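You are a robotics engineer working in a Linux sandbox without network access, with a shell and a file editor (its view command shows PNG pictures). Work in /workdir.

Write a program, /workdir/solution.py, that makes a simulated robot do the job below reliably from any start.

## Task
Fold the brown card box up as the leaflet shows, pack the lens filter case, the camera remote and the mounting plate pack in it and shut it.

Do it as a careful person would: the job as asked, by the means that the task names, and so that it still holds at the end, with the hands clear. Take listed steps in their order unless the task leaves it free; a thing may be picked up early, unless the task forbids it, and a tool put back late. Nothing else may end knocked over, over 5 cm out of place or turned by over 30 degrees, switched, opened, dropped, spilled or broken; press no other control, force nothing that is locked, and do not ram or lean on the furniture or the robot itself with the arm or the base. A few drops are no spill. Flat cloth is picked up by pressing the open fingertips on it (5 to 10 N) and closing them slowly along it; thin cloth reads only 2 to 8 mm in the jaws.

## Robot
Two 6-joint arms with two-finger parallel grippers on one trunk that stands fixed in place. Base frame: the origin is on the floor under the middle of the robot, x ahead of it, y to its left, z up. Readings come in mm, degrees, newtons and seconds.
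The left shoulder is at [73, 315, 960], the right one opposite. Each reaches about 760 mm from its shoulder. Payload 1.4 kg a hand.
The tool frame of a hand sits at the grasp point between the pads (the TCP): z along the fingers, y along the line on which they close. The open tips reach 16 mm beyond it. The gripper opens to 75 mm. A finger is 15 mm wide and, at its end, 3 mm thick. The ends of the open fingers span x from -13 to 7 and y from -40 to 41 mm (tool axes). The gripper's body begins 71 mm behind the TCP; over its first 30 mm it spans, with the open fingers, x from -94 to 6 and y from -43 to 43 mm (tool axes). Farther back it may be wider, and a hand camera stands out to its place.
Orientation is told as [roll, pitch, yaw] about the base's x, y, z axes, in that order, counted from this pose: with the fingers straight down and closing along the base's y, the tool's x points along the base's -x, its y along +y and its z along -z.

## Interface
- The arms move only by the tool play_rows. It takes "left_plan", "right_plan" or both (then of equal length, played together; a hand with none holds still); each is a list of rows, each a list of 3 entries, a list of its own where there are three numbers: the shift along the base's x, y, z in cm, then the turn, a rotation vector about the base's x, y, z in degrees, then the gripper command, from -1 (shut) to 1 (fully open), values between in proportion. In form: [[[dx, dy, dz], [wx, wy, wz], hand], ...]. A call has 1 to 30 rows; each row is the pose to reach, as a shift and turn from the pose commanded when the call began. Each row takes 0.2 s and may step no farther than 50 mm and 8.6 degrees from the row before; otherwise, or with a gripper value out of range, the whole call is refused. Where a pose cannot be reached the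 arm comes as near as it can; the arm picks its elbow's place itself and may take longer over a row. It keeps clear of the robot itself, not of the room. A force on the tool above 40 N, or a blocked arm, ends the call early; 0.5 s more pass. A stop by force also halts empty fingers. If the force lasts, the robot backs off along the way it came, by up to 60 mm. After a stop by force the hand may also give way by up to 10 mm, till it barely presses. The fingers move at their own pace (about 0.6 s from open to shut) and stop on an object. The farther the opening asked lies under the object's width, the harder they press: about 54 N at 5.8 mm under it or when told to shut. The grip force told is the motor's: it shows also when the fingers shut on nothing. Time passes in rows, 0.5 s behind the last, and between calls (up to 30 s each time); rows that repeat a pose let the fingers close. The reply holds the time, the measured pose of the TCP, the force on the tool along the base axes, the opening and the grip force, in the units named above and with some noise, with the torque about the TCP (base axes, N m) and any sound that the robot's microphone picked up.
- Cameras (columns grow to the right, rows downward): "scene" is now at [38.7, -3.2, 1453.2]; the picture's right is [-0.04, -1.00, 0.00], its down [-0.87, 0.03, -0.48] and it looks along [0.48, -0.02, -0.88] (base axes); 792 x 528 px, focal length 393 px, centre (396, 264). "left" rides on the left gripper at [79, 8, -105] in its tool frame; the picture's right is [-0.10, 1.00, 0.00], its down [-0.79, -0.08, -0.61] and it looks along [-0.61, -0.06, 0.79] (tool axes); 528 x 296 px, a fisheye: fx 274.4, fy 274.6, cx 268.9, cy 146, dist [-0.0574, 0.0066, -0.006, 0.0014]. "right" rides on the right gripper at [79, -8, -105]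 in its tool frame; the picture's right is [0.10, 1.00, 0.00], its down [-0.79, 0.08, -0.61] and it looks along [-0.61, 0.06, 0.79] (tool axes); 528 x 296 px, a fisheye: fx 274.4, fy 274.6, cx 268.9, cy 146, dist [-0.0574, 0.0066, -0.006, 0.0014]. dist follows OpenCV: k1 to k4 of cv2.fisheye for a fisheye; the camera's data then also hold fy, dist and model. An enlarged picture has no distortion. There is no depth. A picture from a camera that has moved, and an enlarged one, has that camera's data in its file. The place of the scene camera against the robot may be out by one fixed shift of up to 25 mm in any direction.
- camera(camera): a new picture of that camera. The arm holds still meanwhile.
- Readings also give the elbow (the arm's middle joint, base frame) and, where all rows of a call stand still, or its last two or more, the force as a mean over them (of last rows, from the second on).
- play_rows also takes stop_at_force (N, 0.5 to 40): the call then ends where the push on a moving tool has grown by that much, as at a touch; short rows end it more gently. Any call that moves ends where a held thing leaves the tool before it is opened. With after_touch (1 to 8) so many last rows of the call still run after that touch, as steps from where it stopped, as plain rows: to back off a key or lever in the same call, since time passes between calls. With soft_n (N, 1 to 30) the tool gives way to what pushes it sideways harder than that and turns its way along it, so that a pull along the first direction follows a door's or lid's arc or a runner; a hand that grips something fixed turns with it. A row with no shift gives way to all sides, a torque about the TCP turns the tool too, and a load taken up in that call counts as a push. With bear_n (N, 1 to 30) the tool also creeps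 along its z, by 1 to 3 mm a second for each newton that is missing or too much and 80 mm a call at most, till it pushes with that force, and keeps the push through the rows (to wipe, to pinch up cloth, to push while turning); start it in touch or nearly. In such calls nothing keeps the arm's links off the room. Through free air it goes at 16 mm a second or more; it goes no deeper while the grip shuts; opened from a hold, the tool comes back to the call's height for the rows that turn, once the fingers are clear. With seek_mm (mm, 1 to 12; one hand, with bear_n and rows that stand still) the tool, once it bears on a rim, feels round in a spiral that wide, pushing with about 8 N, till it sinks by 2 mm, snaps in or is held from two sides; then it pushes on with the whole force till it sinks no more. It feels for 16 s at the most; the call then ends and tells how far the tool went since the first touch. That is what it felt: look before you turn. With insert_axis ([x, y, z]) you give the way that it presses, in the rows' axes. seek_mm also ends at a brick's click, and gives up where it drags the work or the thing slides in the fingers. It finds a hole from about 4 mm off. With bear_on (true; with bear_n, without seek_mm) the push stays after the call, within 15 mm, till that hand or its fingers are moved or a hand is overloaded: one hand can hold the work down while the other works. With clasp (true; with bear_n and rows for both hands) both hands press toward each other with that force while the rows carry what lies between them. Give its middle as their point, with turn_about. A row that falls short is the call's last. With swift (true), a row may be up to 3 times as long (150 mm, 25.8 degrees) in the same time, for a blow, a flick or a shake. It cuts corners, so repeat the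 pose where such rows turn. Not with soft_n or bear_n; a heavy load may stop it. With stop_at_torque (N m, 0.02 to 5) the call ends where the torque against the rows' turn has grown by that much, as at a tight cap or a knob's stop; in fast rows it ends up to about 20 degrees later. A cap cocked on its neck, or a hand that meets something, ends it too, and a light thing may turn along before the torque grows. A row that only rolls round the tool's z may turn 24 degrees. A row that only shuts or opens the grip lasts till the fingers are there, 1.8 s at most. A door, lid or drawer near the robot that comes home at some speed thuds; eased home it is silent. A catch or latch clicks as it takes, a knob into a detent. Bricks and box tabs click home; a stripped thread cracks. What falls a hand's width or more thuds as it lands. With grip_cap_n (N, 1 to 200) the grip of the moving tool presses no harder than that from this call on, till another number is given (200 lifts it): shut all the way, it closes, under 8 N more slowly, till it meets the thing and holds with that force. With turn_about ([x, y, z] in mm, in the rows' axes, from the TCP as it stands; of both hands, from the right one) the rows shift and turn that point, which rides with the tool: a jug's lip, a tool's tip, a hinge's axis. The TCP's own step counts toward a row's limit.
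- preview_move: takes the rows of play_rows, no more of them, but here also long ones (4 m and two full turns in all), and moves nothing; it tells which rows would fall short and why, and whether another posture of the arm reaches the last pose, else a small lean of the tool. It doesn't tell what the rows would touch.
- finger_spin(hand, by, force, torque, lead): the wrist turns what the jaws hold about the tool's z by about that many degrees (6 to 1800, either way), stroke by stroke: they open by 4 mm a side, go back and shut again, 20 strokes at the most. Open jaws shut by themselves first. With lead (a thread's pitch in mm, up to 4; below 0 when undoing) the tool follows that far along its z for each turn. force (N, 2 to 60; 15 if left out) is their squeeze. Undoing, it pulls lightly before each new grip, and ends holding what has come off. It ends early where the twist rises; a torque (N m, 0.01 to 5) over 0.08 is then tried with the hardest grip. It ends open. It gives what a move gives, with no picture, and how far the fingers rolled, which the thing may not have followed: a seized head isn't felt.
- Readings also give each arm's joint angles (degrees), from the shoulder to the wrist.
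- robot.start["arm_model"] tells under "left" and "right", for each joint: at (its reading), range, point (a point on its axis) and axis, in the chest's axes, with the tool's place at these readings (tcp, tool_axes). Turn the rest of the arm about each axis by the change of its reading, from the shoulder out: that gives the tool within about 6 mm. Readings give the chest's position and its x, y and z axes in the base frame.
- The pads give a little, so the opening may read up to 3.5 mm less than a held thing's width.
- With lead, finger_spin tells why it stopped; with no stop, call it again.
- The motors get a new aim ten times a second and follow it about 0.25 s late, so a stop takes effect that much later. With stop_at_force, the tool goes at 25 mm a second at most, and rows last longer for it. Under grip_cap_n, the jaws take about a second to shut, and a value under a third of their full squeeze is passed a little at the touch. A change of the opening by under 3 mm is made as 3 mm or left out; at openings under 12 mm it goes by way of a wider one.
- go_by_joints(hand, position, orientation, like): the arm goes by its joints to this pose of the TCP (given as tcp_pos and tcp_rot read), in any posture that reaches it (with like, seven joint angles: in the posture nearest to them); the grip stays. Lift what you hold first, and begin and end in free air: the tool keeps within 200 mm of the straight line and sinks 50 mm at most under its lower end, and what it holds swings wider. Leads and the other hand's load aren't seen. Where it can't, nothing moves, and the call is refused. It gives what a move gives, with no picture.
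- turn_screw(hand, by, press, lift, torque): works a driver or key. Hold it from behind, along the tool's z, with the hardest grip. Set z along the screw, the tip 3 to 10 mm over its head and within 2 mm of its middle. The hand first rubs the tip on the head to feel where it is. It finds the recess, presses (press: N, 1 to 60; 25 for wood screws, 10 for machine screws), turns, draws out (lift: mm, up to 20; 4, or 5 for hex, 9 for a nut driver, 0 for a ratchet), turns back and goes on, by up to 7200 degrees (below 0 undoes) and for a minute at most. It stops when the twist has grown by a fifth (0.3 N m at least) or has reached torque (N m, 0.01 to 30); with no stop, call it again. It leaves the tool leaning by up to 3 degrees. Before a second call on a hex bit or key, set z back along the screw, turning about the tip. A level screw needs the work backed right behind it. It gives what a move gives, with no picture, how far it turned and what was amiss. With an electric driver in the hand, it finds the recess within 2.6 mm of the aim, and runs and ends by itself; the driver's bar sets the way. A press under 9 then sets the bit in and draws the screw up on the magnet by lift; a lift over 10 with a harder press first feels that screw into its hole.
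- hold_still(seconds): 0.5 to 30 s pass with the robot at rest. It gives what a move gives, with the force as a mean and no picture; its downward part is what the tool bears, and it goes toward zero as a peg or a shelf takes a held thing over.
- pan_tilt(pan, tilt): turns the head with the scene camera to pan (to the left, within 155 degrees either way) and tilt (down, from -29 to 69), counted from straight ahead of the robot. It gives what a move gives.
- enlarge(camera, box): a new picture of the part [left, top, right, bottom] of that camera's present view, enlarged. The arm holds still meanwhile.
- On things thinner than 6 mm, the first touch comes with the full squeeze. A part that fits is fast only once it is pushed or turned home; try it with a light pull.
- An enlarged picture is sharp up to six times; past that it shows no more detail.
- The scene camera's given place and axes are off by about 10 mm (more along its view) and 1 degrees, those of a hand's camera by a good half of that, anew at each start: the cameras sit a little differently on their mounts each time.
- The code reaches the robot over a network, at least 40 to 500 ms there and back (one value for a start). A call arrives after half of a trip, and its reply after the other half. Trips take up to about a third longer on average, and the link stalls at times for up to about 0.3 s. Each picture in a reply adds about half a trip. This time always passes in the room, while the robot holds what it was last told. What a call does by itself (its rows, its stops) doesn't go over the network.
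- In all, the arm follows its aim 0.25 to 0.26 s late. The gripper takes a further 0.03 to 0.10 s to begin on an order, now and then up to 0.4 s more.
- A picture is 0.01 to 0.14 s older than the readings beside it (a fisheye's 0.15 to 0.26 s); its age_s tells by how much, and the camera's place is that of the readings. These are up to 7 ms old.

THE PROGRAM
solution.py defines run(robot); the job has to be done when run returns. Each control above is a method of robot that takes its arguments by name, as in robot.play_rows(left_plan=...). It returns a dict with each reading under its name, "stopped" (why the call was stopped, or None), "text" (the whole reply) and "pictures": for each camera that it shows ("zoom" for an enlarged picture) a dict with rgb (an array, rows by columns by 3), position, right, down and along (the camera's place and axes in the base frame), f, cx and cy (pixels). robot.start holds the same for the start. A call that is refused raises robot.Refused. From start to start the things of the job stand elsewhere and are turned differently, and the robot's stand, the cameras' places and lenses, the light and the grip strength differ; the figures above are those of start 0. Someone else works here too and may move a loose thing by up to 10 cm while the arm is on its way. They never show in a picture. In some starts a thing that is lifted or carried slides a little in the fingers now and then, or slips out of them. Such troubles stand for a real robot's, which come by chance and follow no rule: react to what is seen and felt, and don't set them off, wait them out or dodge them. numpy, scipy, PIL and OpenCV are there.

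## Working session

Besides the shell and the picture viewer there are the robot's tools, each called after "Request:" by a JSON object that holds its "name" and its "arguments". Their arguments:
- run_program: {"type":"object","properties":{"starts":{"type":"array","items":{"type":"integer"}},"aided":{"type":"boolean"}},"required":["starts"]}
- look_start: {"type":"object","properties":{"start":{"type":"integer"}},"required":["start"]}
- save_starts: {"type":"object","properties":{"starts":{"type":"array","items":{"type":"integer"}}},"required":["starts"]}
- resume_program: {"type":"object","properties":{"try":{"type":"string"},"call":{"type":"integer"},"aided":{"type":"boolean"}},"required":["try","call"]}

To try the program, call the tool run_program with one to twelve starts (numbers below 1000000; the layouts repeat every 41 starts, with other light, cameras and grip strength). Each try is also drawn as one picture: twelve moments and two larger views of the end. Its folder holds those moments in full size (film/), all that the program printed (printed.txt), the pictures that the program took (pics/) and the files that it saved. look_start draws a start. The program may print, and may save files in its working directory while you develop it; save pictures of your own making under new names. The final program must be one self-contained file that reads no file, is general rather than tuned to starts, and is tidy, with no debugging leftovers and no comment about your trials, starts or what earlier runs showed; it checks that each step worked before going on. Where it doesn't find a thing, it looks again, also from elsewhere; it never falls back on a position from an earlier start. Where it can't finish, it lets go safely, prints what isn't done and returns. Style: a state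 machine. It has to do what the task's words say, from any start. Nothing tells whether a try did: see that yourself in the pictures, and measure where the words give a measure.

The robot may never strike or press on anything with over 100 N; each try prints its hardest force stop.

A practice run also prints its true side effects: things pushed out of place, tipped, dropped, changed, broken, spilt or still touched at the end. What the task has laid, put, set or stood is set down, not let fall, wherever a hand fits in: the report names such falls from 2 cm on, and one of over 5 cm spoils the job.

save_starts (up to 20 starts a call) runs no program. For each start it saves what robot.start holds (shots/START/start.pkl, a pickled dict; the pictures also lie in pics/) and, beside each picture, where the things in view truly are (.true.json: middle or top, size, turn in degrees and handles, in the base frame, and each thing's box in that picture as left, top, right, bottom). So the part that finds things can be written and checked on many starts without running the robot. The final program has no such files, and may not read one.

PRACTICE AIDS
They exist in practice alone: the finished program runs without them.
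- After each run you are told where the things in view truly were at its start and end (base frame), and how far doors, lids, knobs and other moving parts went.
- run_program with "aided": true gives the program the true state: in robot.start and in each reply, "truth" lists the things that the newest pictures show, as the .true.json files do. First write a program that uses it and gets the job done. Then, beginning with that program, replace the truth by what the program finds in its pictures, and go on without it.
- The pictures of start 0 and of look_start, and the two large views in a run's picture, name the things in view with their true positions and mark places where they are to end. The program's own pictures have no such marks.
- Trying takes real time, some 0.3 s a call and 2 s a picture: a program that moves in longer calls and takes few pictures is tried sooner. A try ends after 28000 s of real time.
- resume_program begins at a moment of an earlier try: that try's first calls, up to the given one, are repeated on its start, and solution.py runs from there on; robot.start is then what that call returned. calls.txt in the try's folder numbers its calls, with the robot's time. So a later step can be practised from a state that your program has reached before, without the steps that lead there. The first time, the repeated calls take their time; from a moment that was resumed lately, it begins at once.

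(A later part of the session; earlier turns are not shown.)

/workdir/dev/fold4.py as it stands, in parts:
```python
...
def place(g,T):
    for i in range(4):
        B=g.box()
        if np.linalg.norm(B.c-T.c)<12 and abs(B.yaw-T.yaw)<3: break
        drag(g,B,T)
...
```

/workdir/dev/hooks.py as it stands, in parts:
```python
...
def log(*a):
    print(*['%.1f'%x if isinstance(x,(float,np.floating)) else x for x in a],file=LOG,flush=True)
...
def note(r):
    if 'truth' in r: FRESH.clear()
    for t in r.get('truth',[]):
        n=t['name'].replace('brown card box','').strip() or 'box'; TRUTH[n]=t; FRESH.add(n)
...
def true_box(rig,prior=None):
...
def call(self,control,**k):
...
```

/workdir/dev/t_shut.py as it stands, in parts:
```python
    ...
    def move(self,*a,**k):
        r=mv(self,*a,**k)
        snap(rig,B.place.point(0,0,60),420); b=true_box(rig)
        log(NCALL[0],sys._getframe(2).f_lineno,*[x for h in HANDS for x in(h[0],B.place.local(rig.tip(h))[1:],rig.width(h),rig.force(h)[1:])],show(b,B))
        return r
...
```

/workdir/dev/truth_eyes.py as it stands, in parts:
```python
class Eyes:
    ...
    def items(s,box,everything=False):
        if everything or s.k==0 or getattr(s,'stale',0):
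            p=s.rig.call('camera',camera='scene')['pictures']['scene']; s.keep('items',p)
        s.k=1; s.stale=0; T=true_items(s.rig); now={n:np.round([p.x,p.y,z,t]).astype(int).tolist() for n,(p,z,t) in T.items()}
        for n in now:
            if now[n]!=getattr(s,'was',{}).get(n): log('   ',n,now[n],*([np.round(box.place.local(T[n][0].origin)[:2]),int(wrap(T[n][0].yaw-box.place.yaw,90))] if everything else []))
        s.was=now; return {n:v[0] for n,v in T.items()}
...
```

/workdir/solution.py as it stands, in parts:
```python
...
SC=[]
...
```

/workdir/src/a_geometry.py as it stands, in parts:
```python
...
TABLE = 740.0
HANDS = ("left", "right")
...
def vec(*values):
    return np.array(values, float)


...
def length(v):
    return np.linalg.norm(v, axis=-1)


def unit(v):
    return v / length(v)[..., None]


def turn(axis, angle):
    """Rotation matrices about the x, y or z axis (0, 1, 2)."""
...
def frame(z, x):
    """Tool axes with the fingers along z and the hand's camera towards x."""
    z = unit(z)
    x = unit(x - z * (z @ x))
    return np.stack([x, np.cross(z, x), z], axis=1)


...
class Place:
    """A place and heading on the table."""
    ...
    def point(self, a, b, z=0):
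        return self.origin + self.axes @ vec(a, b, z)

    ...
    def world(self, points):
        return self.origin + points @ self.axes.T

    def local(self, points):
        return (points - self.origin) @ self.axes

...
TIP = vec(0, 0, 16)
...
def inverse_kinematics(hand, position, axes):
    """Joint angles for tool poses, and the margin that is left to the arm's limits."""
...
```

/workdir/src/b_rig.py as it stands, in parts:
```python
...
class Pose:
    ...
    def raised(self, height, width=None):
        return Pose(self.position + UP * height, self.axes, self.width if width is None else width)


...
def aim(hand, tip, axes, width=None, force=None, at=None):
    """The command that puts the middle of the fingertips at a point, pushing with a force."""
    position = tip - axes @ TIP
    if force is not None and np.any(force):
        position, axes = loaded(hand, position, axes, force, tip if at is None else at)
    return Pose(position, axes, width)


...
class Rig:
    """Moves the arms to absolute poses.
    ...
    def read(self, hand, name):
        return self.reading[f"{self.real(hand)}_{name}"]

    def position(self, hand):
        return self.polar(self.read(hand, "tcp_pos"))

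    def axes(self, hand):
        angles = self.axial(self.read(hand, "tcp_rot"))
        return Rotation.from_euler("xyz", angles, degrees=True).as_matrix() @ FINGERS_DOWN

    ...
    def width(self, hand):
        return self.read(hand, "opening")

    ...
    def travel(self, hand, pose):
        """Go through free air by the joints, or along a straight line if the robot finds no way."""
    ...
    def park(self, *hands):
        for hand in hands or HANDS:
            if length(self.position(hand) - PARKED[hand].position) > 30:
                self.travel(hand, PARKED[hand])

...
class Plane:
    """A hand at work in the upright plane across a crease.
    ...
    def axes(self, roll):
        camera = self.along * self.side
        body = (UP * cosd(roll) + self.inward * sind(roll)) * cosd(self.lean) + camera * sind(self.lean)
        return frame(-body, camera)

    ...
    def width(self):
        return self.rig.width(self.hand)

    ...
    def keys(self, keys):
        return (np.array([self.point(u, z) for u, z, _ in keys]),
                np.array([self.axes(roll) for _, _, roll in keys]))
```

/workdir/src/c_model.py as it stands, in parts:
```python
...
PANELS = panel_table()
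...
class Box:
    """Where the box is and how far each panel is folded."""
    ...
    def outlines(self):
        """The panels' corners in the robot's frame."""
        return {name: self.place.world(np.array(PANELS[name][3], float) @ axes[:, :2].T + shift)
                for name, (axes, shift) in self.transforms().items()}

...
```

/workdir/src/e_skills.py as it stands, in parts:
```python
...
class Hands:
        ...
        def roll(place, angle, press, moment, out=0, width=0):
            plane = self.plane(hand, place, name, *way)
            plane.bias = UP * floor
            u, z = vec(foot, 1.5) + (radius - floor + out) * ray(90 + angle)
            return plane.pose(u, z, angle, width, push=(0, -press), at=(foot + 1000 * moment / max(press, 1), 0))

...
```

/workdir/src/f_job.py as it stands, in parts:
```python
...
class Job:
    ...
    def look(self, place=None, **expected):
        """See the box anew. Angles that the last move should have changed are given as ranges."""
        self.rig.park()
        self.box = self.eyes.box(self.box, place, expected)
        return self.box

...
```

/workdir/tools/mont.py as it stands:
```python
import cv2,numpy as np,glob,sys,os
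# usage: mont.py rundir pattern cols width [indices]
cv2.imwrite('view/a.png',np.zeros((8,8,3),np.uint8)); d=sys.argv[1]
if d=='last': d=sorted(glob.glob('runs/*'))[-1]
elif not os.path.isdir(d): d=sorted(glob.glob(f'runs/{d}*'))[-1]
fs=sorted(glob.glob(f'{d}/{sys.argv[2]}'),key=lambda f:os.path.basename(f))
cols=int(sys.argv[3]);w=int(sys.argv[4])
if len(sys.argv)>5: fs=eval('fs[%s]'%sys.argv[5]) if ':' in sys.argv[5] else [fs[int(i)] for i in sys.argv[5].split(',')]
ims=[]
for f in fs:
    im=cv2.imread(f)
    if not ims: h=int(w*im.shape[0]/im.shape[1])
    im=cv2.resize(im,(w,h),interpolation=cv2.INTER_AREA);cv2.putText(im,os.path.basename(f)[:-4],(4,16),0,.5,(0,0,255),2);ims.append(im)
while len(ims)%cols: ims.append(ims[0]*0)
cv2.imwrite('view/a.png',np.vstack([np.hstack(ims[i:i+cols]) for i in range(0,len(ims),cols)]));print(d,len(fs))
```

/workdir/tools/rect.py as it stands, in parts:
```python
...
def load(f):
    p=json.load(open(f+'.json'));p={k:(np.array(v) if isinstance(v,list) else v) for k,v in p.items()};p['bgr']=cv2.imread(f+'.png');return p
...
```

```bash
cd /workdir; tools/L | cut -c1-150; python tools/mont.py last 'pics/*zoom.png' 4 400 -12:
```

```text
runs/075_start8
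3 travel 422 r [-106.7 -252.5   71.6] 0.0 [ 0.8 -0.8  0.4] [38, 14, 0, 126, 38, 92, -37] (455,48,-15) nb=86 c3=90
5 move 423 r [-107.8 -252.    16.6] 69.0 [-0.1 -0.   0.5] [38, 22, 0, 131, 25, 92, -37] (455,48,-15) nb=86 c3=90
7 move 358 r [-110.2 -256.3   14.1] 69.0 [-0.7 -1.2  0.5] [38, 23, 0, 131, 25, 92, -38] (455,48,-15) nb=86 c3=90
9 move 358 r [-109.1 -257.    14.1] 69.0 [-1.8 -2.2  0.4] [38, 23, 0, 131, 25, 93, -37] (455,48,-15) nb=86 c3=90
11 move 667 r [-109.  -254.9    2.8] 68.8 [ 0.1 -0.2 14.9] [38, 25, 0, 132, 22, 92, -38] (455,48,-15) nb=86 c3=90
13 move 671 r [-109.2 -254.8    2.4] 68.6 [ 1.8  0.6 16.8] [37, 25, 0, 132, 22, 92, -38] (455,48,-15) nb=86 c3=90
   centre -31.7 roll -2.3 where [-22.2   2.4] squeeze 0.1
15 move 671 r [-108.7 -255.     2. ] 68.8 [ 0.3  0.5 15. ] [37, 25, 0, 131, 22, 91, -38] (454,48,-15) nb=86 c3=90
   centre -30.9 roll -1.3 where [-21.7   2. ] squeeze 0.0
17 move 671 r [-108.8 -255.     1.1] 68.8 [ 0.2 -0.5 12.7] [36, 26, 0, 130, 24, 90, -39] (454,48,-15) nb=86 c3=90
   centre -35.9 roll 0.1 where [-21.8   1.1] squeeze 0.0
19 move 671 r [-108.3 -255.4    0.6] 68.8 [-3.4 -0.5 14. ] [36, 27, 0, 129, 25, 89, -40] (454,48,-15) nb=86 c3=90
   centre 19.0 roll 1.2 where [-21.3   0.6] squeeze 0.1
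21 move 671 r [-108.3 -255.2    0.9] 69.0 [ 0.4  0.7 14. ] [36, 27, 0, 129, 25, 89, -40] (454,48,-15) nb=86 c3=90
   centre -15.0 roll 0.9 where [-21.3   0.9] squeeze 0.0
23 move 677 r [-110.6 -254.8    0.8] 51.4 [-0.4 -0.4 11.8] [36, 26, 0, 130, 24, 89, -39] (456,48,-15) nb=86 c3=90
25 move 687 r [-106.  -254.9    0.7] 33.8 [-4.2  0.5 20.2] [34, 28, 0, 127, 27, 87, -41] (456,49,-15) nb=86 c3=90
27 move 691 r [-122.8 -256.8   67.7] 75.0 [ 1.7  0.9 -1.8] [38, 14, 0, 127, 40, 90, -37] (459,47,-14) nb=86 c3=90
1 pry near wing right 144 [0 -1 0 c11]
runs/075_start8 12
```

View /workdir/view/a.png

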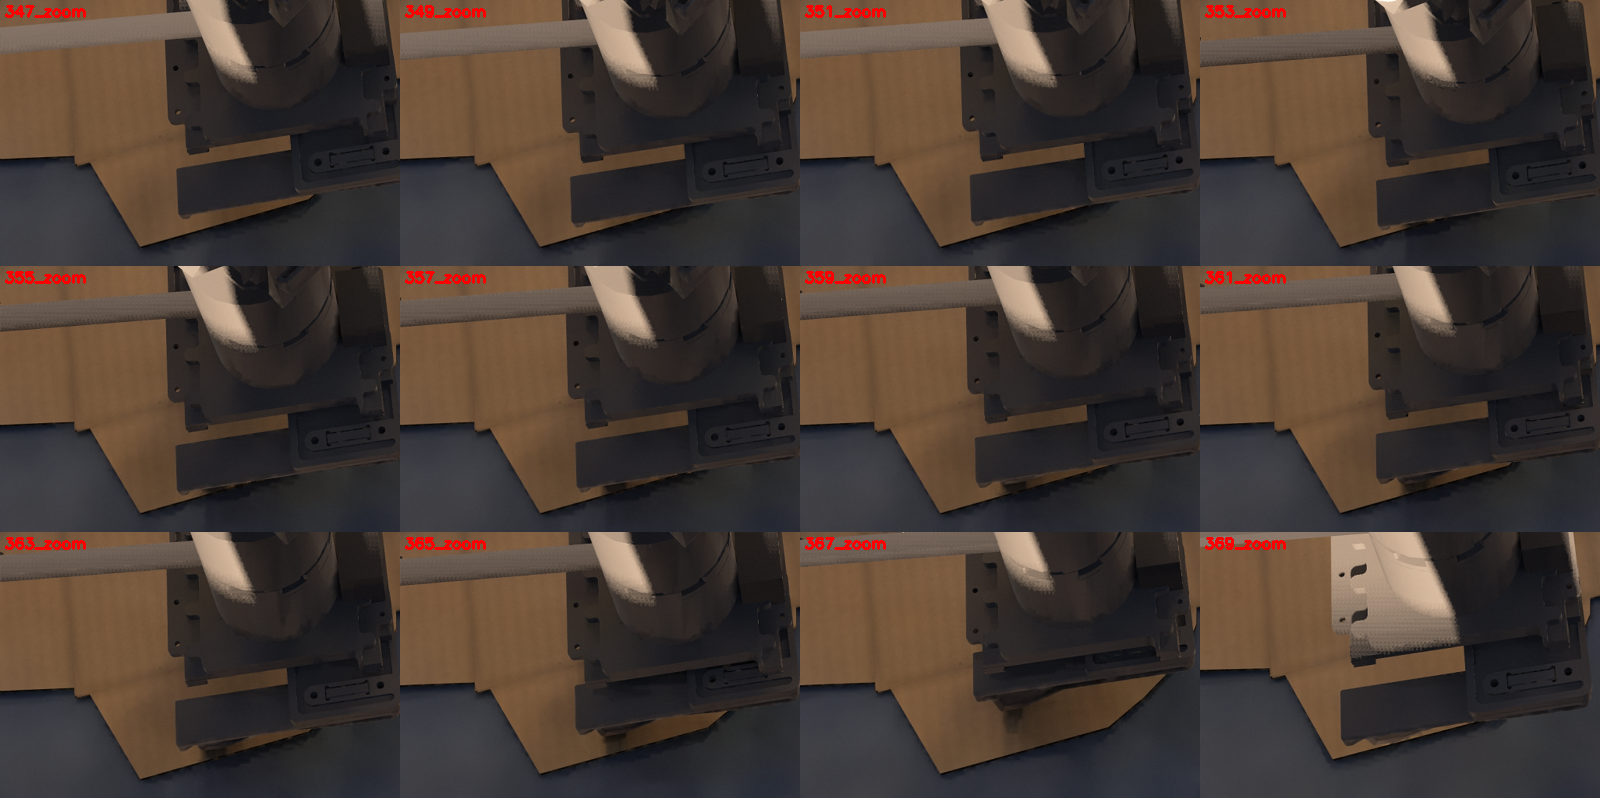

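```bash
cd /workdir; python tools/mont.py 074_start0 'pics/*zoom.png' 4 480 8,9,11,13,14,16,18,21,22,24,29,31; cat runs/074_start0/pics/$(ls runs/074_start0/pics | grep zoom.json | sed -n 10p); cat runs/074_start0/pics/000_left.json
```

```text
runs/074_start0 12
{"position": [49.2, -0.1, 1462.9], "right": [-0.0013, -1.0, 0.0], "down": [-0.8182, 0.0011, -0.5749], "along": [0.5749, -0.0008, -0.8182], "f": 1010.1, "cx": 473.1, "cy": 226.7, "age_s": 0.022}{"position": [125.3, 523.4, 1094.2], "right": [0.0963, 0.9952, 0.0138], "down": [0.7907, -0.0849, 0.6062], "along": [0.6046, -0.0476, -0.7951], "f": 274.4, "cx": 268.9, "cy": 146.0, "fy": 274.6, "dist": [-0.0574, 0.0066, -0.006, 0.0014], "model": "fisheye", "age_s": 0.194}
```

View /workdir/view/a.png

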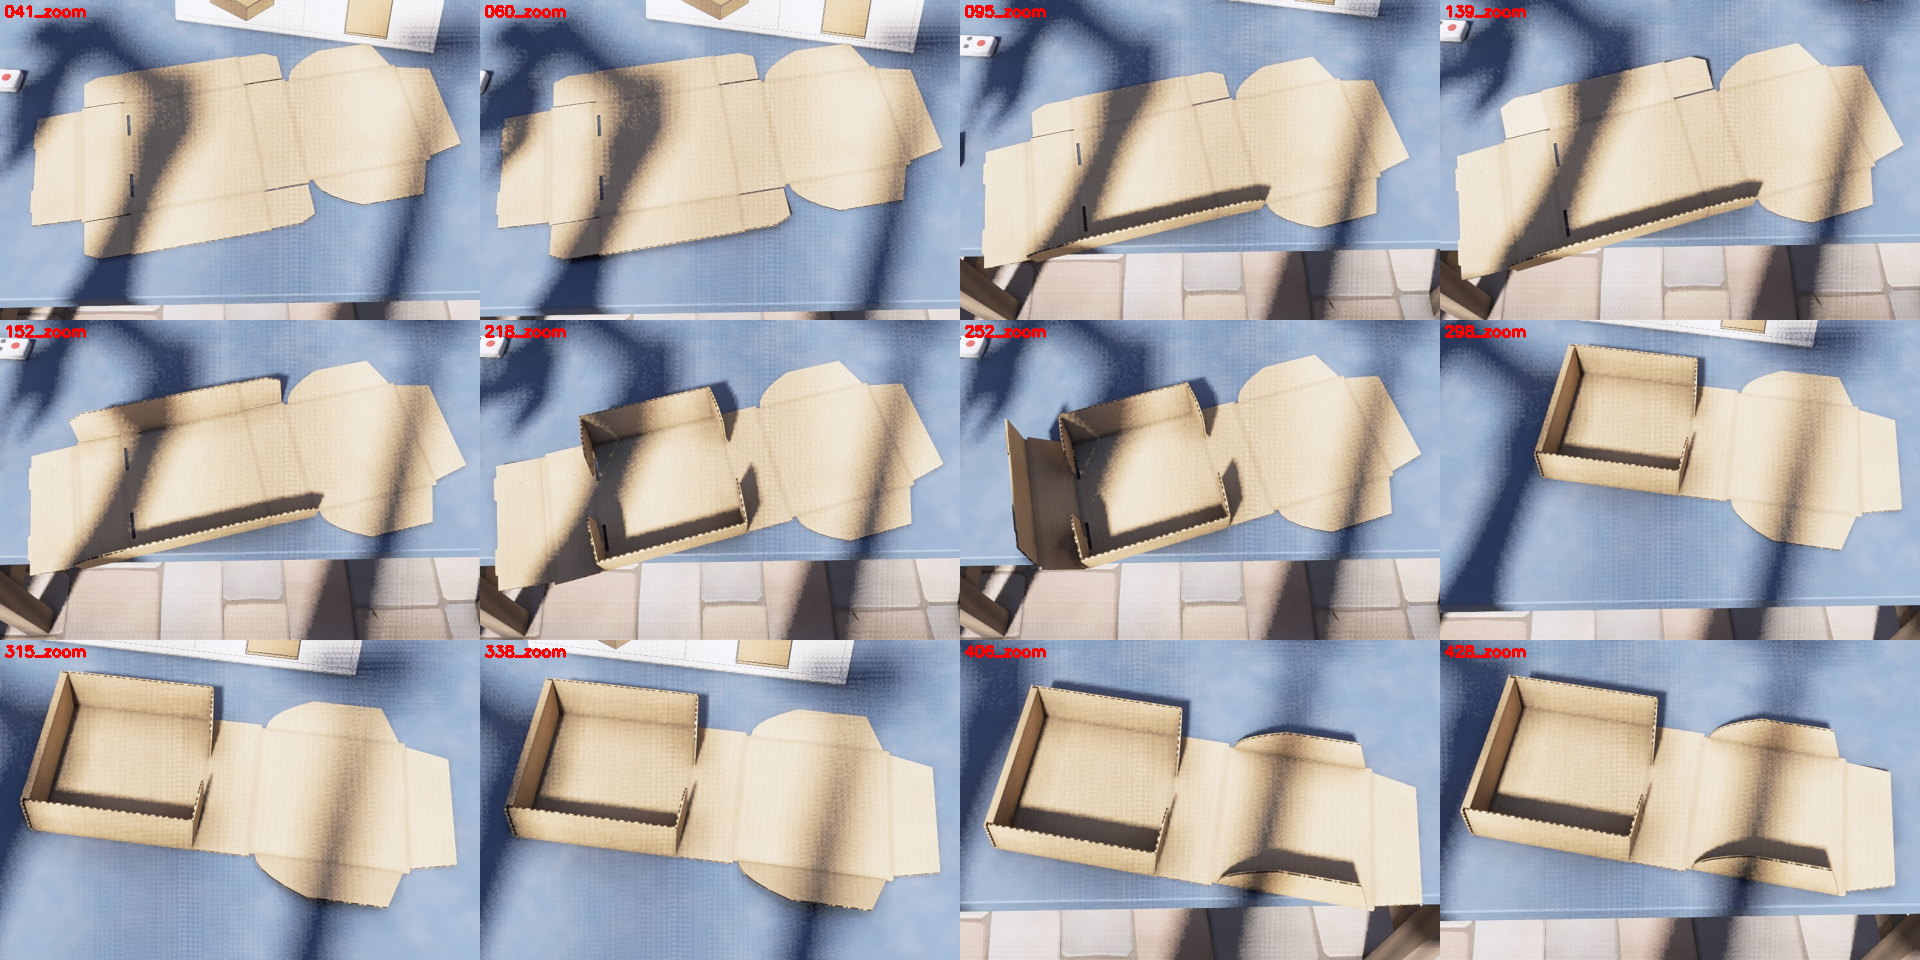

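```bash
cd /workdir; cat > dev/t_cal.py <<'E'
def run(robot):
    rig=Rig(robot); note(robot.start); rig.park(); B=true_box(rig); out=[]; rng=np.random.default_rng(1)
    rig.call('pan_tilt',pan=0,tilt=55); SC=rig.call('camera',camera='scene')['pictures']['scene']
    pts=np.concatenate(list(B.outlines().values())); d=pts-SC['position']; z=d@SC['along']; u,v=SC['cx']+SC['f']*d@SC['right']/z,SC['cy']+SC['f']*d@SC['down']/z
    w=max(np.ptp(u)+40,1.5*(np.ptp(v)+40))/2; cu,cv=(u.max()+u.min())/2,(v.max()+v.min())/2
    Z=rig.call('enlarge',camera='scene',box=[int(cu-w),int(cv-w/1.5),int(cu+w),int(cv+w/1.5)])['pictures']['zoom']
    for h in HANDS:
        k=0
        while k<22:
            tip=B.place.point(rng.uniform(-150,120),rng.uniform(-360,200),rng.uniform(40,110))
            pl=Plane(rig,h,tip,turn(2,rng.uniform(0,360))@vec(1,0,0),1,rng.uniform(-25,25)); R=pl.axes(rng.uniform(-35,35) if k%2 else 0)
            if inverse_kinematics(h,tip-R@TIP,R)[1]<8 or tip[0]<270 or tip[0]>560 or (tip+R@vec(-94,0,-87))[2]<790: continue
            cam=tip+R@vec(79,0,-121); look=R@vec(-.61,0,.79); hit=B.place.local(cam+look*(TABLE-cam[2])/look[2])
            if abs(hit[0])>130 or not -350<hit[1]<190 or cam[0]<230: continue
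            k+=1; wd=(75,50,25,0)[k%4]; P=aim(h,tip,R,wd); rig.travel(h,P.raised(40)); rig.move(**{h:[P]},rest=2)
            r=rig.call('camera',camera=h); out.append(dict(hand=h,pic=r['pictures'][h],joints=rig.read(h,'joint angles'),pos=rig.position(h),axes=rig.axes(h),width=rig.width(h)))
            rig.move(**{h:[P.raised(40)]})
        rig.park()
    rig.call('camera',camera='scene')
    pickle.dump(dict(shots=out,zoom=Z,scene=SC,place=(B.place.x,B.place.y,B.place.yaw),end=vars(true_box(rig).place),start={k:v for k,v in robot.start.items() if k!='pictures'}),open('cal.pkl','wb'))
E
tools/mk dev/t_cal.py
```

```text
(no output)
```

Request:
{"name": "run_program", "arguments": {"starts": [8,14,5], "aided": true}}

```text
start 8: the program ran to its end; ended at 229 s after 184 calls; force stops 0; side effects: none; picture: runs/076_start8/film.png
truly, at the start (base frame, mm): brown card box middle [361.0, -64.0, 741.0], turned 15.0 degrees; lens filter case middle [334.0, 415.0, 748.0], turned -42.0 degrees; brown card box inside top [361.0, -63.0, 743.0], turned 15.0 degrees; camera remote middle [454.0, 312.0, 748.0], turned 98.0 degrees; mounting plate pack middle [373.0, -547.0, 748.0], turned -151.0 degrees; brown card box lid middle [301.0, 165.0, 741.0], turned to 0.0 degrees (shut 90.0, open 0.0); brown card box right lid wing middle [406.0, 197.0, 741.0], turned to 0.0 degrees (shut 90.0, open 0.0); brown card box left side middle [244.0, -95.0, 741.0], turned to 0.0 degrees (shut 90.0, open 0.0); brown card box front wall middle [392.0, -182.0, 741.0], turned to -0.0 degrees (shut 90.0, open 0.0); brown card box lid flap middle [272.0, 273.0, 741.0], turned to 0.0 degrees (shut 90.0, open 0.0); brown card box left front ear middle [274.0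, -209.0, 741.0], turned to -0.0 degrees (shut 90.0, open 0.0); brown card box back wall middle [330.0, 53.0, 741.0], turned to -0.0 degrees (shut 90.0, open 0.0); brown card box wall top middle [401.0, -213.0, 741.0], turned to -0.0 degrees (shut 90.0, open 0.0); brown card box right back ear middle [448.0, 80.0, 741.0], turned to 0.0 degrees (shut 90.0, open 0.0); brown card box left back ear middle [214.0, 19.0, 741.0], turned to 0.0 degrees (shut 90.0, open 0.0); brown card box left lid wing middle [193.0, 141.0, 741.0], turned to 0.0 degrees (shut 90.0, open 0.0)
truly, at the end (base frame, mm): brown card box middle [361.0, -64.0, 741.0], turned 15.0 degrees; lens filter case middle [334.0, 415.0, 748.0], turned -42.0 degrees; brown card box inside top [361.0, -63.0, 743.0], turned 15.0 degrees; camera remote middle [454.0, 312.0, 748.0], turned 98.0 degrees; mounting plate pack middle [373.0, -547.0, 748.0], turned -151.0 degrees; brown card box lid flap middle [272.0, 273.0, 741.0], turned to 0.0 degrees (shut 90.0, open 0.0); brown card box left front ear middle [274.0, -209.0, 741.0], turned to -0.0 degrees (shut 90.0, open 0.0); brown card box inner wall middle [409.0, -245.0, 741.0], turned to -0.0 degrees (shut 90.0, open 0.0); brown card box wall top middle [401.0, -213.0, 741.0], turned to -0.0 degrees (shut 90.0, open 0.0); brown card box lid middle [301.0, 165.0, 741.0], turned to 0.0 degrees (shut 90.0, open 0.0); brown card box right lid wing middle [406.0, 197.0, 741.0], turned to 0.0 degrees (shut 90.0, open 0.0); brown card box front wall middle [392.0, -182.0, 741.0], turned to -0.0 degrees (shut 90.0, open 0.0); brown card box left lid wing middle [193.0, 141.0, 741.0], turned to 0.0 degrees (shut 90.0, open 0.0)
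truly, parts that move: brown card box lid turns from 90 (shut) to 0 (open) degrees: 0 at the start, 0 to 0 on the way, 0 at the end; brown card box right lid wing turns from 90 (shut) to 0 (open) degrees: 0 at the start, 0 to 0 on the way, 0 at the end; brown card box left side turns from 90 (shut) to 0 (open) degrees: 0 at the start, 0 to 0 on the way, 0 at the end; brown card box front wall turns from 90 (shut) to 0 (open) degrees: -0 at the start, -0 to -0 on the way, -0 at the end; brown card box lid flap turns from 90 (shut) to 0 (open) degrees: 0 at the start, 0 to 0 on the way, 0 at the end; brown card box left front ear turns from 90 (shut) to 0 (open) degrees: -0 at the start, -0 to -0 on the way, -0 at the end; brown card box back wall turns from 90 (shut) to 0 (open) degrees: -0 at the start, -0 to -0 on the way, -0 at the end; brown card box wall top turns from 90 (shut) to 0 (open) degrees: -0 at the start, -0 to -0 on the way, -0 at the end

start 14: the program ran to its end; ended at 196 s after 184 calls; force stops 0; side effects: none; picture: runs/076_start14/film.png
truly, at the start (base frame, mm): brown card box middle [355.0, 134.0, 741.0], turned -170.0 degrees; lens filter case middle [676.0, 185.0, 748.0], turned 150.0 degrees; brown card box inside top [356.0, 132.0, 743.0], turned -170.0 degrees; camera remote middle [378.0, 469.0, 748.0], turned -31.0 degrees; mounting plate pack middle [622.0, -454.0, 748.0], turned -9.0 degrees; brown card box right back ear middle [257.0, -4.0, 741.0], turned to 0.0 degrees (shut 90.0, open 0.0); brown card box front wall middle [334.0, 253.0, 741.0], turned to -0.0 degrees (shut 90.0, open 0.0); brown card box right lid wing middle [290.0, -123.0, 741.0], turned to 0.0 degrees (shut 90.0, open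 0.0); brown card box wall top middle [328.0, 285.0, 741.0], turned to -0.0 degrees (shut 90.0, open 0.0); brown card box back wall middle [377.0, 14.0, 741.0], turned to -0.0 degrees (shut 90.0, open 0.0); brown card box inner wall middle [322.0, 317.0, 741.0], turned to -0.0 degrees (shut 90.0, open 0.0); brown card box right front ear middle [215.0, 228.0, 741.0], turned to -0.0 degrees (shut 90.0, open 0.0); brown card box lid middle [397.0, -100.0, 741.0], turned to 0.0 degrees (shut 90.0, open 0.0); brown card box left front ear middle [453.0, 271.0, 741.0], turned to -0.0 degrees (shut 90.0, open 0.0); brown card box right side middle [236.0, 112.0, 741.0], turned to 0.0 degrees (shut 90.0, open 0.0); brown card box left side middle [474.0, 155.0, 741.0], turned to 0.0 degrees (shut 90.0, open 0.0)
truly, at the end (base frame, mm): brown card box middle [355.0, 134.0, 741.0], turned -170.0 degrees; lens filter case middle [676.0, 185.0, 748.0], turned 150.0 degrees; brown card box inside top [356.0, 132.0, 743.0], turned -170.0 degrees; camera remote middle [378.0, 469.0, 748.0], turned -31.0 degrees; mounting plate pack middle [622.0, -454.0, 748.0], turned -9.0 degrees; brown card box inner wall middle [322.0, 317.0, 741.0], turned to -0.0 degrees (shut 90.0, open 0.0); brown card box wall top middle [328.0, 285.0, 741.0], turned to -0.0 degrees (shut 90.0, open 0.0); brown card box front wall middle [334.0, 253.0, 741.0], turned to -0.0 degrees (shut 90.0, open 0.0); brown card box right front ear middle [215.0, 228.0, 741.0], turned to -0.0 degrees (shut 90.0, open 0.0); brown card box left front ear middle [453.0, 271.0, 741.0], turned to -0.0 degrees (shut 90.0, open 0.0); brown card box lid flap middle [417.0, -209.0, 741.0], turned to 0.0 degrees (shut 90.0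, open 0.0); brown card box right lid wing middle [290.0, -123.0, 741.0], turned to 0.0 degrees (shut 90.0, open 0.0); brown card box right side middle [236.0, 112.0, 741.0], turned to 0.0 degrees (shut 90.0, open 0.0)
truly, parts that move: brown card box right back ear turns from 90 (shut) to 0 (open) degrees: 0 at the start, 0 to 0 on the way, 0 at the end; brown card box front wall turns from 90 (shut) to 0 (open) degrees: -0 at the start, -0 to -0 on the way, -0 at the end; brown card box right lid wing turns from 90 (shut) to 0 (open) degrees: 0 at the start, 0 to 0 on the way, 0 at the end; brown card box wall top turns from 90 (shut) to 0 (open) degrees: -0 at the start, -0 to -0 on the way, -0 at the end; brown card box back wall turns from 90 (shut) to 0 (open) degrees: -0 at the start, -0 to -0 on the way, -0 at the end; brown card box inner wall turns from 90 (shut) to 0 (open) degrees: -0 at the start, -0 to -0 on the way, -0 at the end; brown card box right front ear turns from 90 (shut) to 0 (open) degrees: -0 at the start, -0 to -0 on the way, -0 at the end; brown card box lid turns from 90 (shut) to 0 (open) degrees: 0 at the start, 0 to 0 on the way, 0 at the end

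start 5: the program ran to its end; ended at 184 s after 184 calls; force stops 0; side effects: none; picture: runs/076_start5/film.png
truly, at the start (base frame, mm): brown card box middle [410.0, 126.0, 741.0], turned 149.0 degrees; lens filter case middle [436.0, 457.0, 748.0], turned -75.0 degrees; brown card box inside top [409.0, 124.0, 743.0], turned 149.0 degrees; camera remote middle [343.0, 431.0, 748.0], turned -5.0 degrees; mounting plate pack middle [397.0, -493.0, 748.0], turned 132.0 degrees; brown card box lid middle [289.0, -78.0, 741.0], turned to 0.0 degrees (shut 90.0, open 0.0); brown card box right lid wing middle [193.0, -26.0, 741.0], turned to 0.0 degrees (shut 90.0, open 0.0); brown card box back wall middle [348.0, 21.0, 741.0], turned to -0.0 degrees (shut 90.0, open 0.0); brown card box right back ear middle [246.0, 86.0, 741.0], turned to 0.0 degrees (shut 90.0, open 0.0); brown card box left lid wing middle [382.0, -138.0, 741.0], turned to 0.0 degrees (shut 90.0, open 0.0); brown card box lid flap middle [233.0, -174.0, 741.0], turned to 0.0 degrees (shut 90.0, open 0.0); brown card box left back ear middle [454.0, -37.0, 741.0], turned to 0.0 degrees (shut 90.0, open 0.0); brown card box right side middle [306.0, 188.0, 741.0], turned to 0.0 degrees (shut 90.0, open 0.0); brown card box right front ear middle [366.0, 289.0, 741.0], turned to -0.0 degrees (shut 90.0, open 0.0); brown card box left side middle [514.0, 64.0, 741.0], turned to -0.0 degrees (shut 90.0, open 0.0); brown card box front wall middle [472.0, 230.0, 741.0], turned to -0.0 degrees (shut 90.0, open 0.0)
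truly, at the end (base frame, mm): brown card box middle [410.0, 126.0, 741.0], turned 149.0 degrees; lens filter case middle [436.0, 457.0, 748.0], turned -75.0 degrees; brown card box inside top [409.0, 124.0, 743.0], turned 149.0 degrees; camera remote middle [343.0, 431.0, 748.0], turned -5.0 degrees; mounting plate pack middle [397.0, -493.0, 748.0], turned 132.0 degrees; brown card box right front ear middle [366.0, 289.0, 741.0], turned to -0.0 degrees (shut 90.0, open 0.0); brown card box right side middle [306.0, 188.0, 741.0], turned to 0.0 degrees (shut 90.0, open 0.0); brown card box lid flap middle [233.0, -174.0, 741.0], turned to 0.0 degrees (shut 90.0, open 0.0); brown card box inner wall middle [505.0, 287.0, 741.0], turned to -0.0 degrees (shut 90.0, open 0.0); brown card box wall top middle [488.0, 259.0, 741.0], turned to -0.0 degrees (shut 90.0, open 0.0); brown card box front wall middle [472.0, 230.0, 741.0], turned to -0.0 degrees (shut 90.0, open 0.0); brown card box left lid wing middle [382.0, -138.0, 741.0], turned to 0.0 degrees (shut 90.0, open 0.0)
truly, parts that move: brown card box lid turns from 90 (shut) to 0 (open) degrees: 0 at the start, 0 to 0 on the way, 0 at the end; brown card box right lid wing turns from 90 (shut) to 0 (open) degrees: 0 at the start, 0 to 0 on the way, 0 at the end; brown card box back wall turns from 90 (shut) to 0 (open) degrees: -0 at the start, -0 to -0 on the way, -0 at the end; brown card box right back ear turns from 90 (shut) to 0 (open) degrees: 0 at the start, 0 to 0 on the way, 0 at the end; brown card box left lid wing turns from 90 (shut) to 0 (open) degrees: 0 at the start, 0 to 0 on the way, 0 at the end; brown card box lid flap turns from 90 (shut) to 0 (open) degrees: 0 at the start, 0 to 0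 on the way, 0 at the end; brown card box left back ear turns from 90 (shut) to 0 (open) degrees: 0 at the start, 0 to 0 on the way, 0 at the end; brown card box right side turns from 90 (shut) to 0 (open) degrees: 0 at the start, 0 to 0 on the way, 0 at the end
```

```bash
cd /workdir; cat runs/076_start*/log.txt | head; python tools/mont.py 076_start8 'pics/*left.png' 4 480 1:13; python - <<'E'
import pickle
d=pickle.load(open('/workdir/runs/076_start8/cal.pkl','rb'))
print(d['start']['arm_model']['left']); print(d['shots'][0]['pic'].keys())
E
```

```text
  ! 164 run <module> right hand out of reach, row 1 (row 1: the arm would meet the robot's body; short by 5.0 mm and 0.0 degrees)
runs/076_start8 12
{'at': [18.89, 17.44, 0.0, 90.61, 71.8, 90.75, 18.94], 'range': [[-148.0, 173.0], [-88.0, 118.0], [0.0, 0.0], [2.0, 175.0], [-88.0, 88.0], [2.0, 178.0], [-118.0, 118.0]], 'point': [[60.0, 300.0, -40.9], [78.9, 293.5, 0.0], [78.9, 293.5, 0.0], [153.8, 267.9, 251.9], [391.8, 186.4, 233.0], [429.3, 173.6, 159.1], [392.2, 186.8, 123.7]], 'axis': [[0.0, 0.0, -1.0], [0.3238, 0.9461, 0.0], [0.0, 0.0, 0.0], [0.3238, 0.9461, 0.0], [0.3238, 0.9461, 0.0], [0.9461, -0.3238, 0.0027], [-0.0067, -0.0115, 0.9999]], 'slides': [False, False, False, False, False, False, False], 'tcp': [349.1, 188.3, -7.6], 'tool_axes': [[-1.0, -0.0007, -0.0068], [-0.0008, 0.9999, 0.0115], [0.0067, 0.0115, -0.9999]]}
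dict_keys(['position', 'right', 'down', 'along', 'f', 'cx', 'cy', 'fy', 'dist', 'model', 'age_s', 'rgb'])
```

View /workdir/view/a.png

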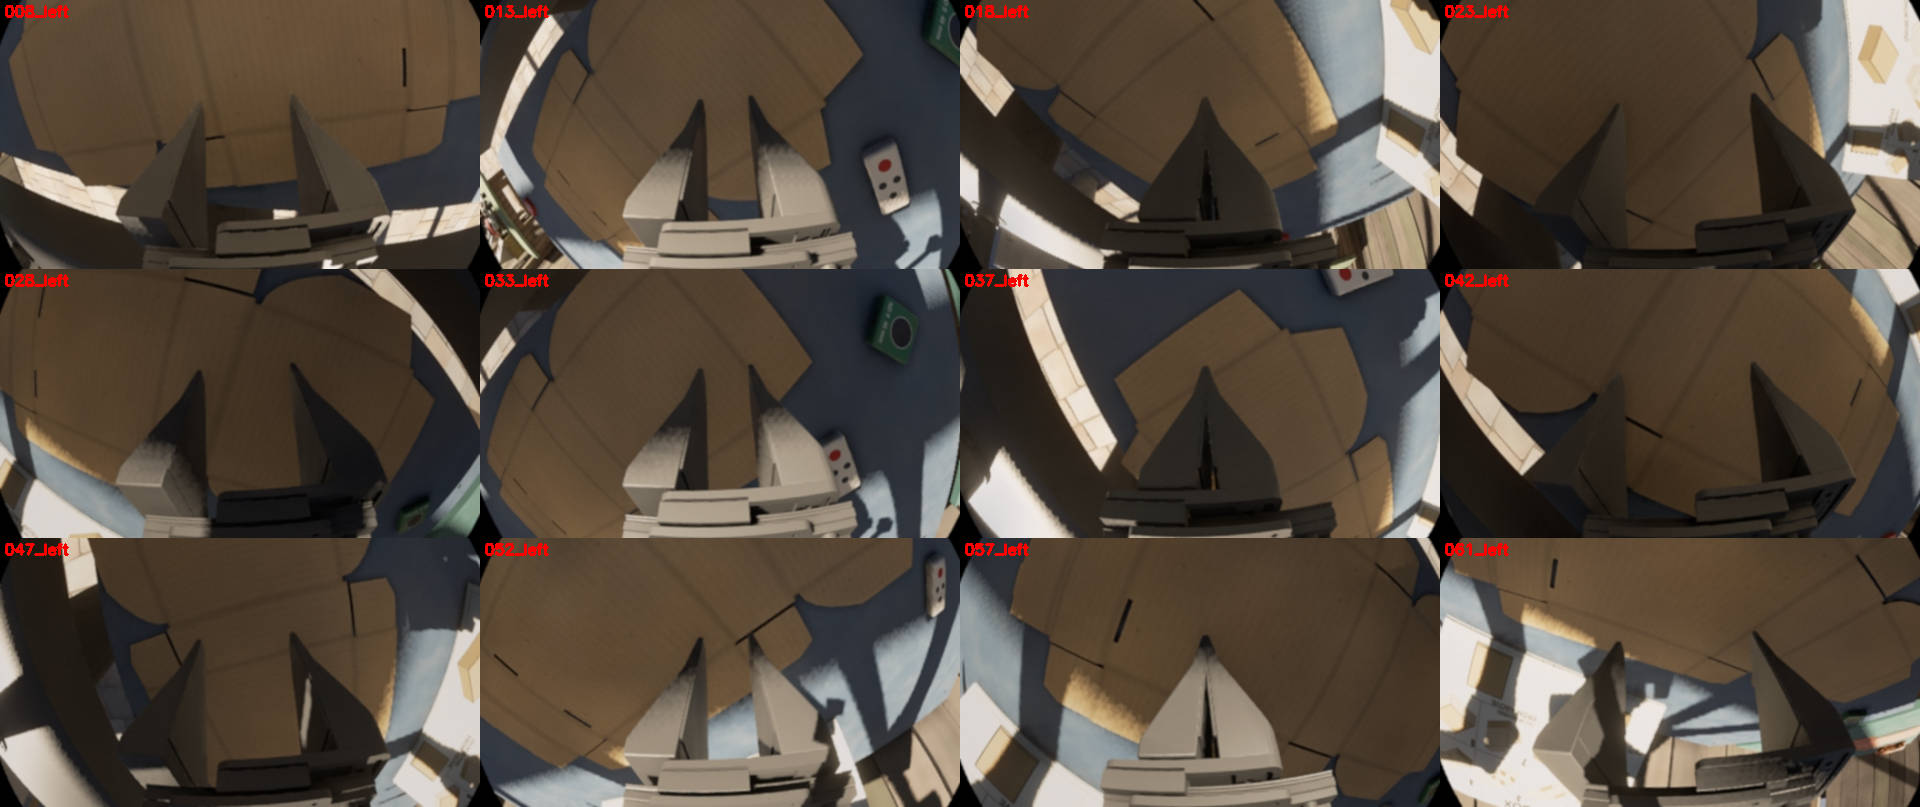

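```bash
cd /workdir; cat > tools/lib.py <<'E'
import glob,pickle,json,time,os,sys
exec(''.join(open(f).read() for f in sorted(glob.glob('/workdir/src/[a-z]_*.py'))))
np.set_printoptions(precision=1,suppress=True,linewidth=200)
def loadpic(f):
    p=json.load(open(f[:-4]+'.json')); p['rgb']=cv2.imread(f)[:,:,::-1]; return p
def shot(s):
    st=pickle.load(open(f'/workdir/shots/{s}/start.pkl','rb')); T={}
    for f in glob.glob(f'/workdir/shots/{s}/pics/*.true.json'):
        j=json.load(open(f)); j=j if isinstance(j,list) else j.get('things',j)
        for t in j: T[t['name']]=t
    return st,T
E
python - <<'E'
exec(open('/workdir/tools/lib.py').read())
for s in range(40):
    st,T=shot(s); p=st['pictures']['scene']; t=T['brown card box']; P=Place(*t['centre'][:2],t['yaw']+180)
    def w(pts):
        d=pts-p['position']; z=d@p['along']; u,v=p['cx']+p['f']*d@p['right']/z,p['cy']+p['f']*d@p['down']/z
        ok=(u>0)&(u<791)&(v>0)&(v<527); c=p['rgb'][v[ok].astype(int),u[ok].astype(int)].astype(float); return np.log((c[:,0]+8)/(c[:,2]+8)),c.mean(1)
    rng=np.random.default_rng(0); a,va=w(P.world(np.c_[rng.uniform(-60,60,600),rng.uniform(-300,170,600),np.zeros(600)]))
    b,vb=w(P.world(np.c_[rng.uniform(200,230,600),rng.uniform(-200,100,600),np.zeros(600)]))
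    print(s,'card',np.round(np.percentile(a,[3,25,50,90]),2).astype(str).tolist(),int(np.percentile(va,5)),int(np.percentile(va,95)),'table',np.round(np.percentile(b,[10,50,80]),2).astype(str).tolist(),int(np.percentile(vb,5)),int(np.percentile(vb,95))) if s%2==0 or 1 else 0
E
```

```text
0 card ['-0.02', '0.02', '0.1', '0.31'] 70 201 table ['-0.32', '0.01', '0.02'] 87 154
1 card ['0.1', '0.14', '0.16', '0.48'] 21 244 table ['-0.14', '0.12', '0.16'] 118 255
2 card ['0.1', '0.12', '0.32', '0.39'] 27 208 table ['0.01', '0.12', '0.2'] 26 254
3 card ['0.11', '0.26', '0.28', '0.37'] 58 216 table ['0.0', '0.07', '0.13'] 39 251
4 card ['0.09', '0.32', '0.33', '0.39'] 29 214 table ['-0.11', '0.09', '0.12'] 23 254
5 card ['0.14', '0.44', '0.47', '0.54'] 42 170 table ['-0.15', '0.18', '0.19'] 41 131
6 card ['0.19', '0.35', '0.37', '0.58'] 53 223 table ['-0.14', '-0.1', '0.24'] 15 176
7 card ['-0.03', '0.15', '0.22', '0.32'] 71 217 table ['-0.35', '-0.02', '0.02'] 56 157
8 card ['0.29', '0.59', '0.63', '0.68'] 57 71 table ['0.11', '0.22', '0.25'] 22 76
9 card ['0.1', '0.31', '0.32', '0.49'] 49 203 table ['-0.23', '-0.17', '0.12'] 37 167
10 card ['0.17', '0.19', '0.2', '0.49'] 52 206 table ['-0.18', '-0.12', '0.11'] 48 171
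11 card ['0.03', '0.15', '0.34', '0.45'] 38 178 table ['-0.26', '-0.06', '0.18'] 50 194
12 card ['-0.21', '0.08', '0.28', '0.39'] 23 206 table ['-0.29', '-0.18', '0.08'] 39 142
13 card ['0.1', '0.18', '0.25', '0.48'] 46 226 table ['-0.3', '-0.0', '0.09'] 50 254
14 card ['0.11', '0.25', '0.38', '0.47'] 30 229 table ['-0.3', '-0.12', '-0.01'] 47 189
15 card ['0.03', '0.25', '0.28', '0.4'] 72 218 table ['-0.58', '-0.22', '0.0'] 26 144
16 card ['0.22', '0.37', '0.4', '0.62'] 58 214 table ['-0.1', '0.06', '0.24'] 22 156
17 card ['0.35', '0.38', '0.4', '0.49'] 55 217 table ['-0.19', '-0.14', '-0.1'] 27 173
18 card ['0.24', '0.43', '0.5', '0.57'] 51 193 table ['-0.11', '-0.08', '0.2'] 13 154
19 card ['0.51', '0.54', '0.56', '0.6'] 48 164 table ['-0.11', '0.0', '0.21'] 18 157
20 card ['0.1', '0.33', '0.35', '0.44'] 55 211 table ['-0.33', '0.09', '0.12'] 44 129
21 card ['0.17', '0.27', '0.33', '0.59'] 53 224 table ['-0.08', '-0.05', '0.19'] 38 109
22 card ['0.15', '0.19', '0.32', '0.49'] 24 223 table ['-0.11', '-0.06', '0.25'] 26 175
23 card ['0.15', '0.24', '0.26', '0.35'] 35 207 table ['-0.24', '0.02', '0.16'] 16 208
24 card ['0.05', '0.31', '0.33', '0.36'] 63 204 table ['-0.39', '-0.22', '0.05'] 55 160
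25 card ['0.17', '0.23', '0.37', '0.53'] 25 219 table ['-0.12', '0.22', '0.24'] 35 156
26 card ['-0.03', '0.31', '0.34', '0.45'] 25 212 table ['-0.35', '-0.11', '0.18'] 50 170
27 card ['0.31', '0.4', '0.42', '0.49'] 70 203 table ['-0.3', '-0.15', '-0.11'] 54 162
28 card ['0.14', '0.3', '0.31', '0.42'] 48 202 table ['-0.16', '0.08', '0.1'] 16 164
29 card ['0.12', '0.27', '0.29', '0.45'] 63 228 table ['-0.18', '0.11', '0.14'] 24 120
30 card ['0.15', '0.35', '0.38', '0.52'] 26 217 table ['-0.17', '0.05', '0.16'] 24 220
31 card ['0.1', '0.33', '0.35', '0.42'] 46 212 table ['-0.29', '0.09', '0.11'] 22 158
32 card ['0.21', '0.36', '0.39', '0.68'] 21 218 table ['-0.09', '-0.05', '0.26'] 31 180
33 card ['0.08', '0.2', '0.26', '0.45'] 30 235 table ['-0.24', '-0.2', '0.1'] 39 152
34 card ['0.11', '0.17', '0.33', '0.44'] 52 200 table ['-0.21', '-0.18', '-0.14'] 44 121
35 card ['-0.03', '0.05', '0.26', '0.33'] 53 167 table ['-0.52', '0.03', '0.04'] 32 118
36 card ['-0.3', '0.08', '0.29', '0.4'] 25 219 table ['-0.28', '-0.24', '-0.22'] 124 179
37 card ['0.17', '0.28', '0.3', '0.34'] 57 189 table ['-0.45', '-0.28', '0.01'] 25 146
38 card ['0.16', '0.29', '0.34', '0.56'] 15 200 table ['-0.12', '0.06', '0.15'] 26 233
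39 card ['0.12', '0.3', '0.32', '0.49'] 40 209 table ['-0.24', '0.08', '0.16'] 23 159
```

```bash
cd /workdir; cat > src/d_vision.py <<'E'


# ---------------------------------------------------------------------------------------------
# Seeing
# ---------------------------------------------------------------------------------------------

class View:
    """A picture and its camera, in the rig's frame."""

    def __init__(self, picture, sign):
        flip = vec(1, sign, 1)
        self.rgb = np.float32(picture["rgb"][:, ::sign])
        self.size = vec(*self.rgb.shape[1::-1])
        self.position = flip * picture["position"]
        self.axes = np.stack([sign * flip * picture["right"], flip * picture["down"], flip * picture["along"]], axis=1)
        self.focal = picture["f"]
        self.centre = vec(picture["cx"] if sign > 0 else self.size[0] - picture["cx"], picture["cy"]) - 0.5
        self.fisheye = picture.get("dist")
        smooth = cv2.GaussianBlur(self.rgb, (0, 0), 0.7) + 8
        self.warmth = np.log(smooth[..., 0] / smooth[..., 2])
        self.light = np.log(smooth.mean(axis=-1))
        self.hidden = None

    def project(self, points):
        local = (points - self.position) @ self.axes
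        flat, depth = local[..., :2], local[..., 2]
        if self.fisheye is None:
            return self.centre + self.focal * flat / np.maximum(depth, 1)[..., None]
        radius = length(flat) + 1e-9
        angle = np.minimum(np.arctan2(radius, depth), 1.5)
        bent = angle * np.polyval([*self.fisheye[::-1], 1], angle**2)
        return self.centre + self.focal * flat * (bent / radius)[..., None]

    def shows(self, points):
        pixels = self.project(points)
        inside = ((pixels > 1) & (pixels < self.size - 2)).all(axis=-1)
        if self.fisheye is not None:
            inside &= length(pixels - self.centre) < 0.98 * self.focal
        return inside if self.hidden is None else inside & (self.sample(self.hidden, points) == 0)

    def sample(self, image, points):
        pixels = np.float32(self.project(points))
        rows = pixels.reshape(-1, pixels.shape[-2], 2)
        values = cv2.remap(image, rows, None, cv2.INTER_LINEAR, borderMode=cv2.BORDER_REPLICATE)
        return values.reshape(pixels.shape[:-1] + image.shape[2:])
E
cat > /tmp/r.py <<'E'
exec(open('/workdir/tools/lib.py').read())
d=pickle.load(open('runs/076_start14/cal.pkl','rb')); V=View(d['zoom'],1); B=Box(Place(*d['place']))
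# crude rigid fit of the camera on warmth contrast along the outline
def sil():
    m=np.zeros((1400,800),np.uint8)
    for n,(_,_,_,o) in PANELS.items(): cv2.fillPoly(m,[np.int32(np.array(o)*2+(400,800))],1)
    m=cv2.morphologyEx(m,cv2.MORPH_CLOSE,np.ones((13,13))); c=max(cv2.findContours(m,0,1)[0],key=len)[::8,0]; c=(c-(400,800))/2
    t=unit(np.roll(c,-1,0)-np.roll(c,1,0)); return np.c_[c,0*c[:,0]+2],np.c_[-t[:,1],t[:,0],0*c[:,0]]
P,N=sil(); p0,a0=V.position.copy(),V.axes.copy(); c=B.place.origin
def setx(x): R=Rotation.from_rotvec(np.radians(x[3:]/5)).as_matrix(); V.position=c+R@(p0-c)+x[:3]; V.axes=R@a0
x=np.zeros(6)
for s in(8,4,2,1):
    W=cv2.GaussianBlur(np.clip(V.warmth,-.15,.2),(0,0),s)
    def f(x): setx(x); return -abs((V.sample(W,B.place.world(P-N*s))-V.sample(W,B.place.world(P+N*s))).mean())
    x=optimize.minimize(f,x,method='Powell').x
setx(x); print(x)
a,b=np.meshgrid(np.arange(-170,170,.4),np.arange(-390,235,.4),indexing='ij'); im=V.sample(V.rgb,B.place.world(np.stack([a,b,0*a+2],-1))).astype(np.uint8)[:,:,::-1].copy()
for n,(_,_,_,o) in PANELS.items():
    for q in (np.array(o)[:,::-1]+(390,170))/.4: cv2.circle(im,tuple(np.int32(q)),2,(0,0,255),-1)
for k in range(-350,231,50): cv2.putText(im,str(k),(int((k+390)/.4),12),0,.4,(0,255,255)); cv2.line(im,(int((k+390)/.4),0),(int((k+390)/.4),20),(0,255,255))
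cv2.imwrite('view/a.png',im)
E
python /tmp/r.py
```

```text
[ -0.1  16.5 -20.1   2.2  -0.1  -2.6]
```

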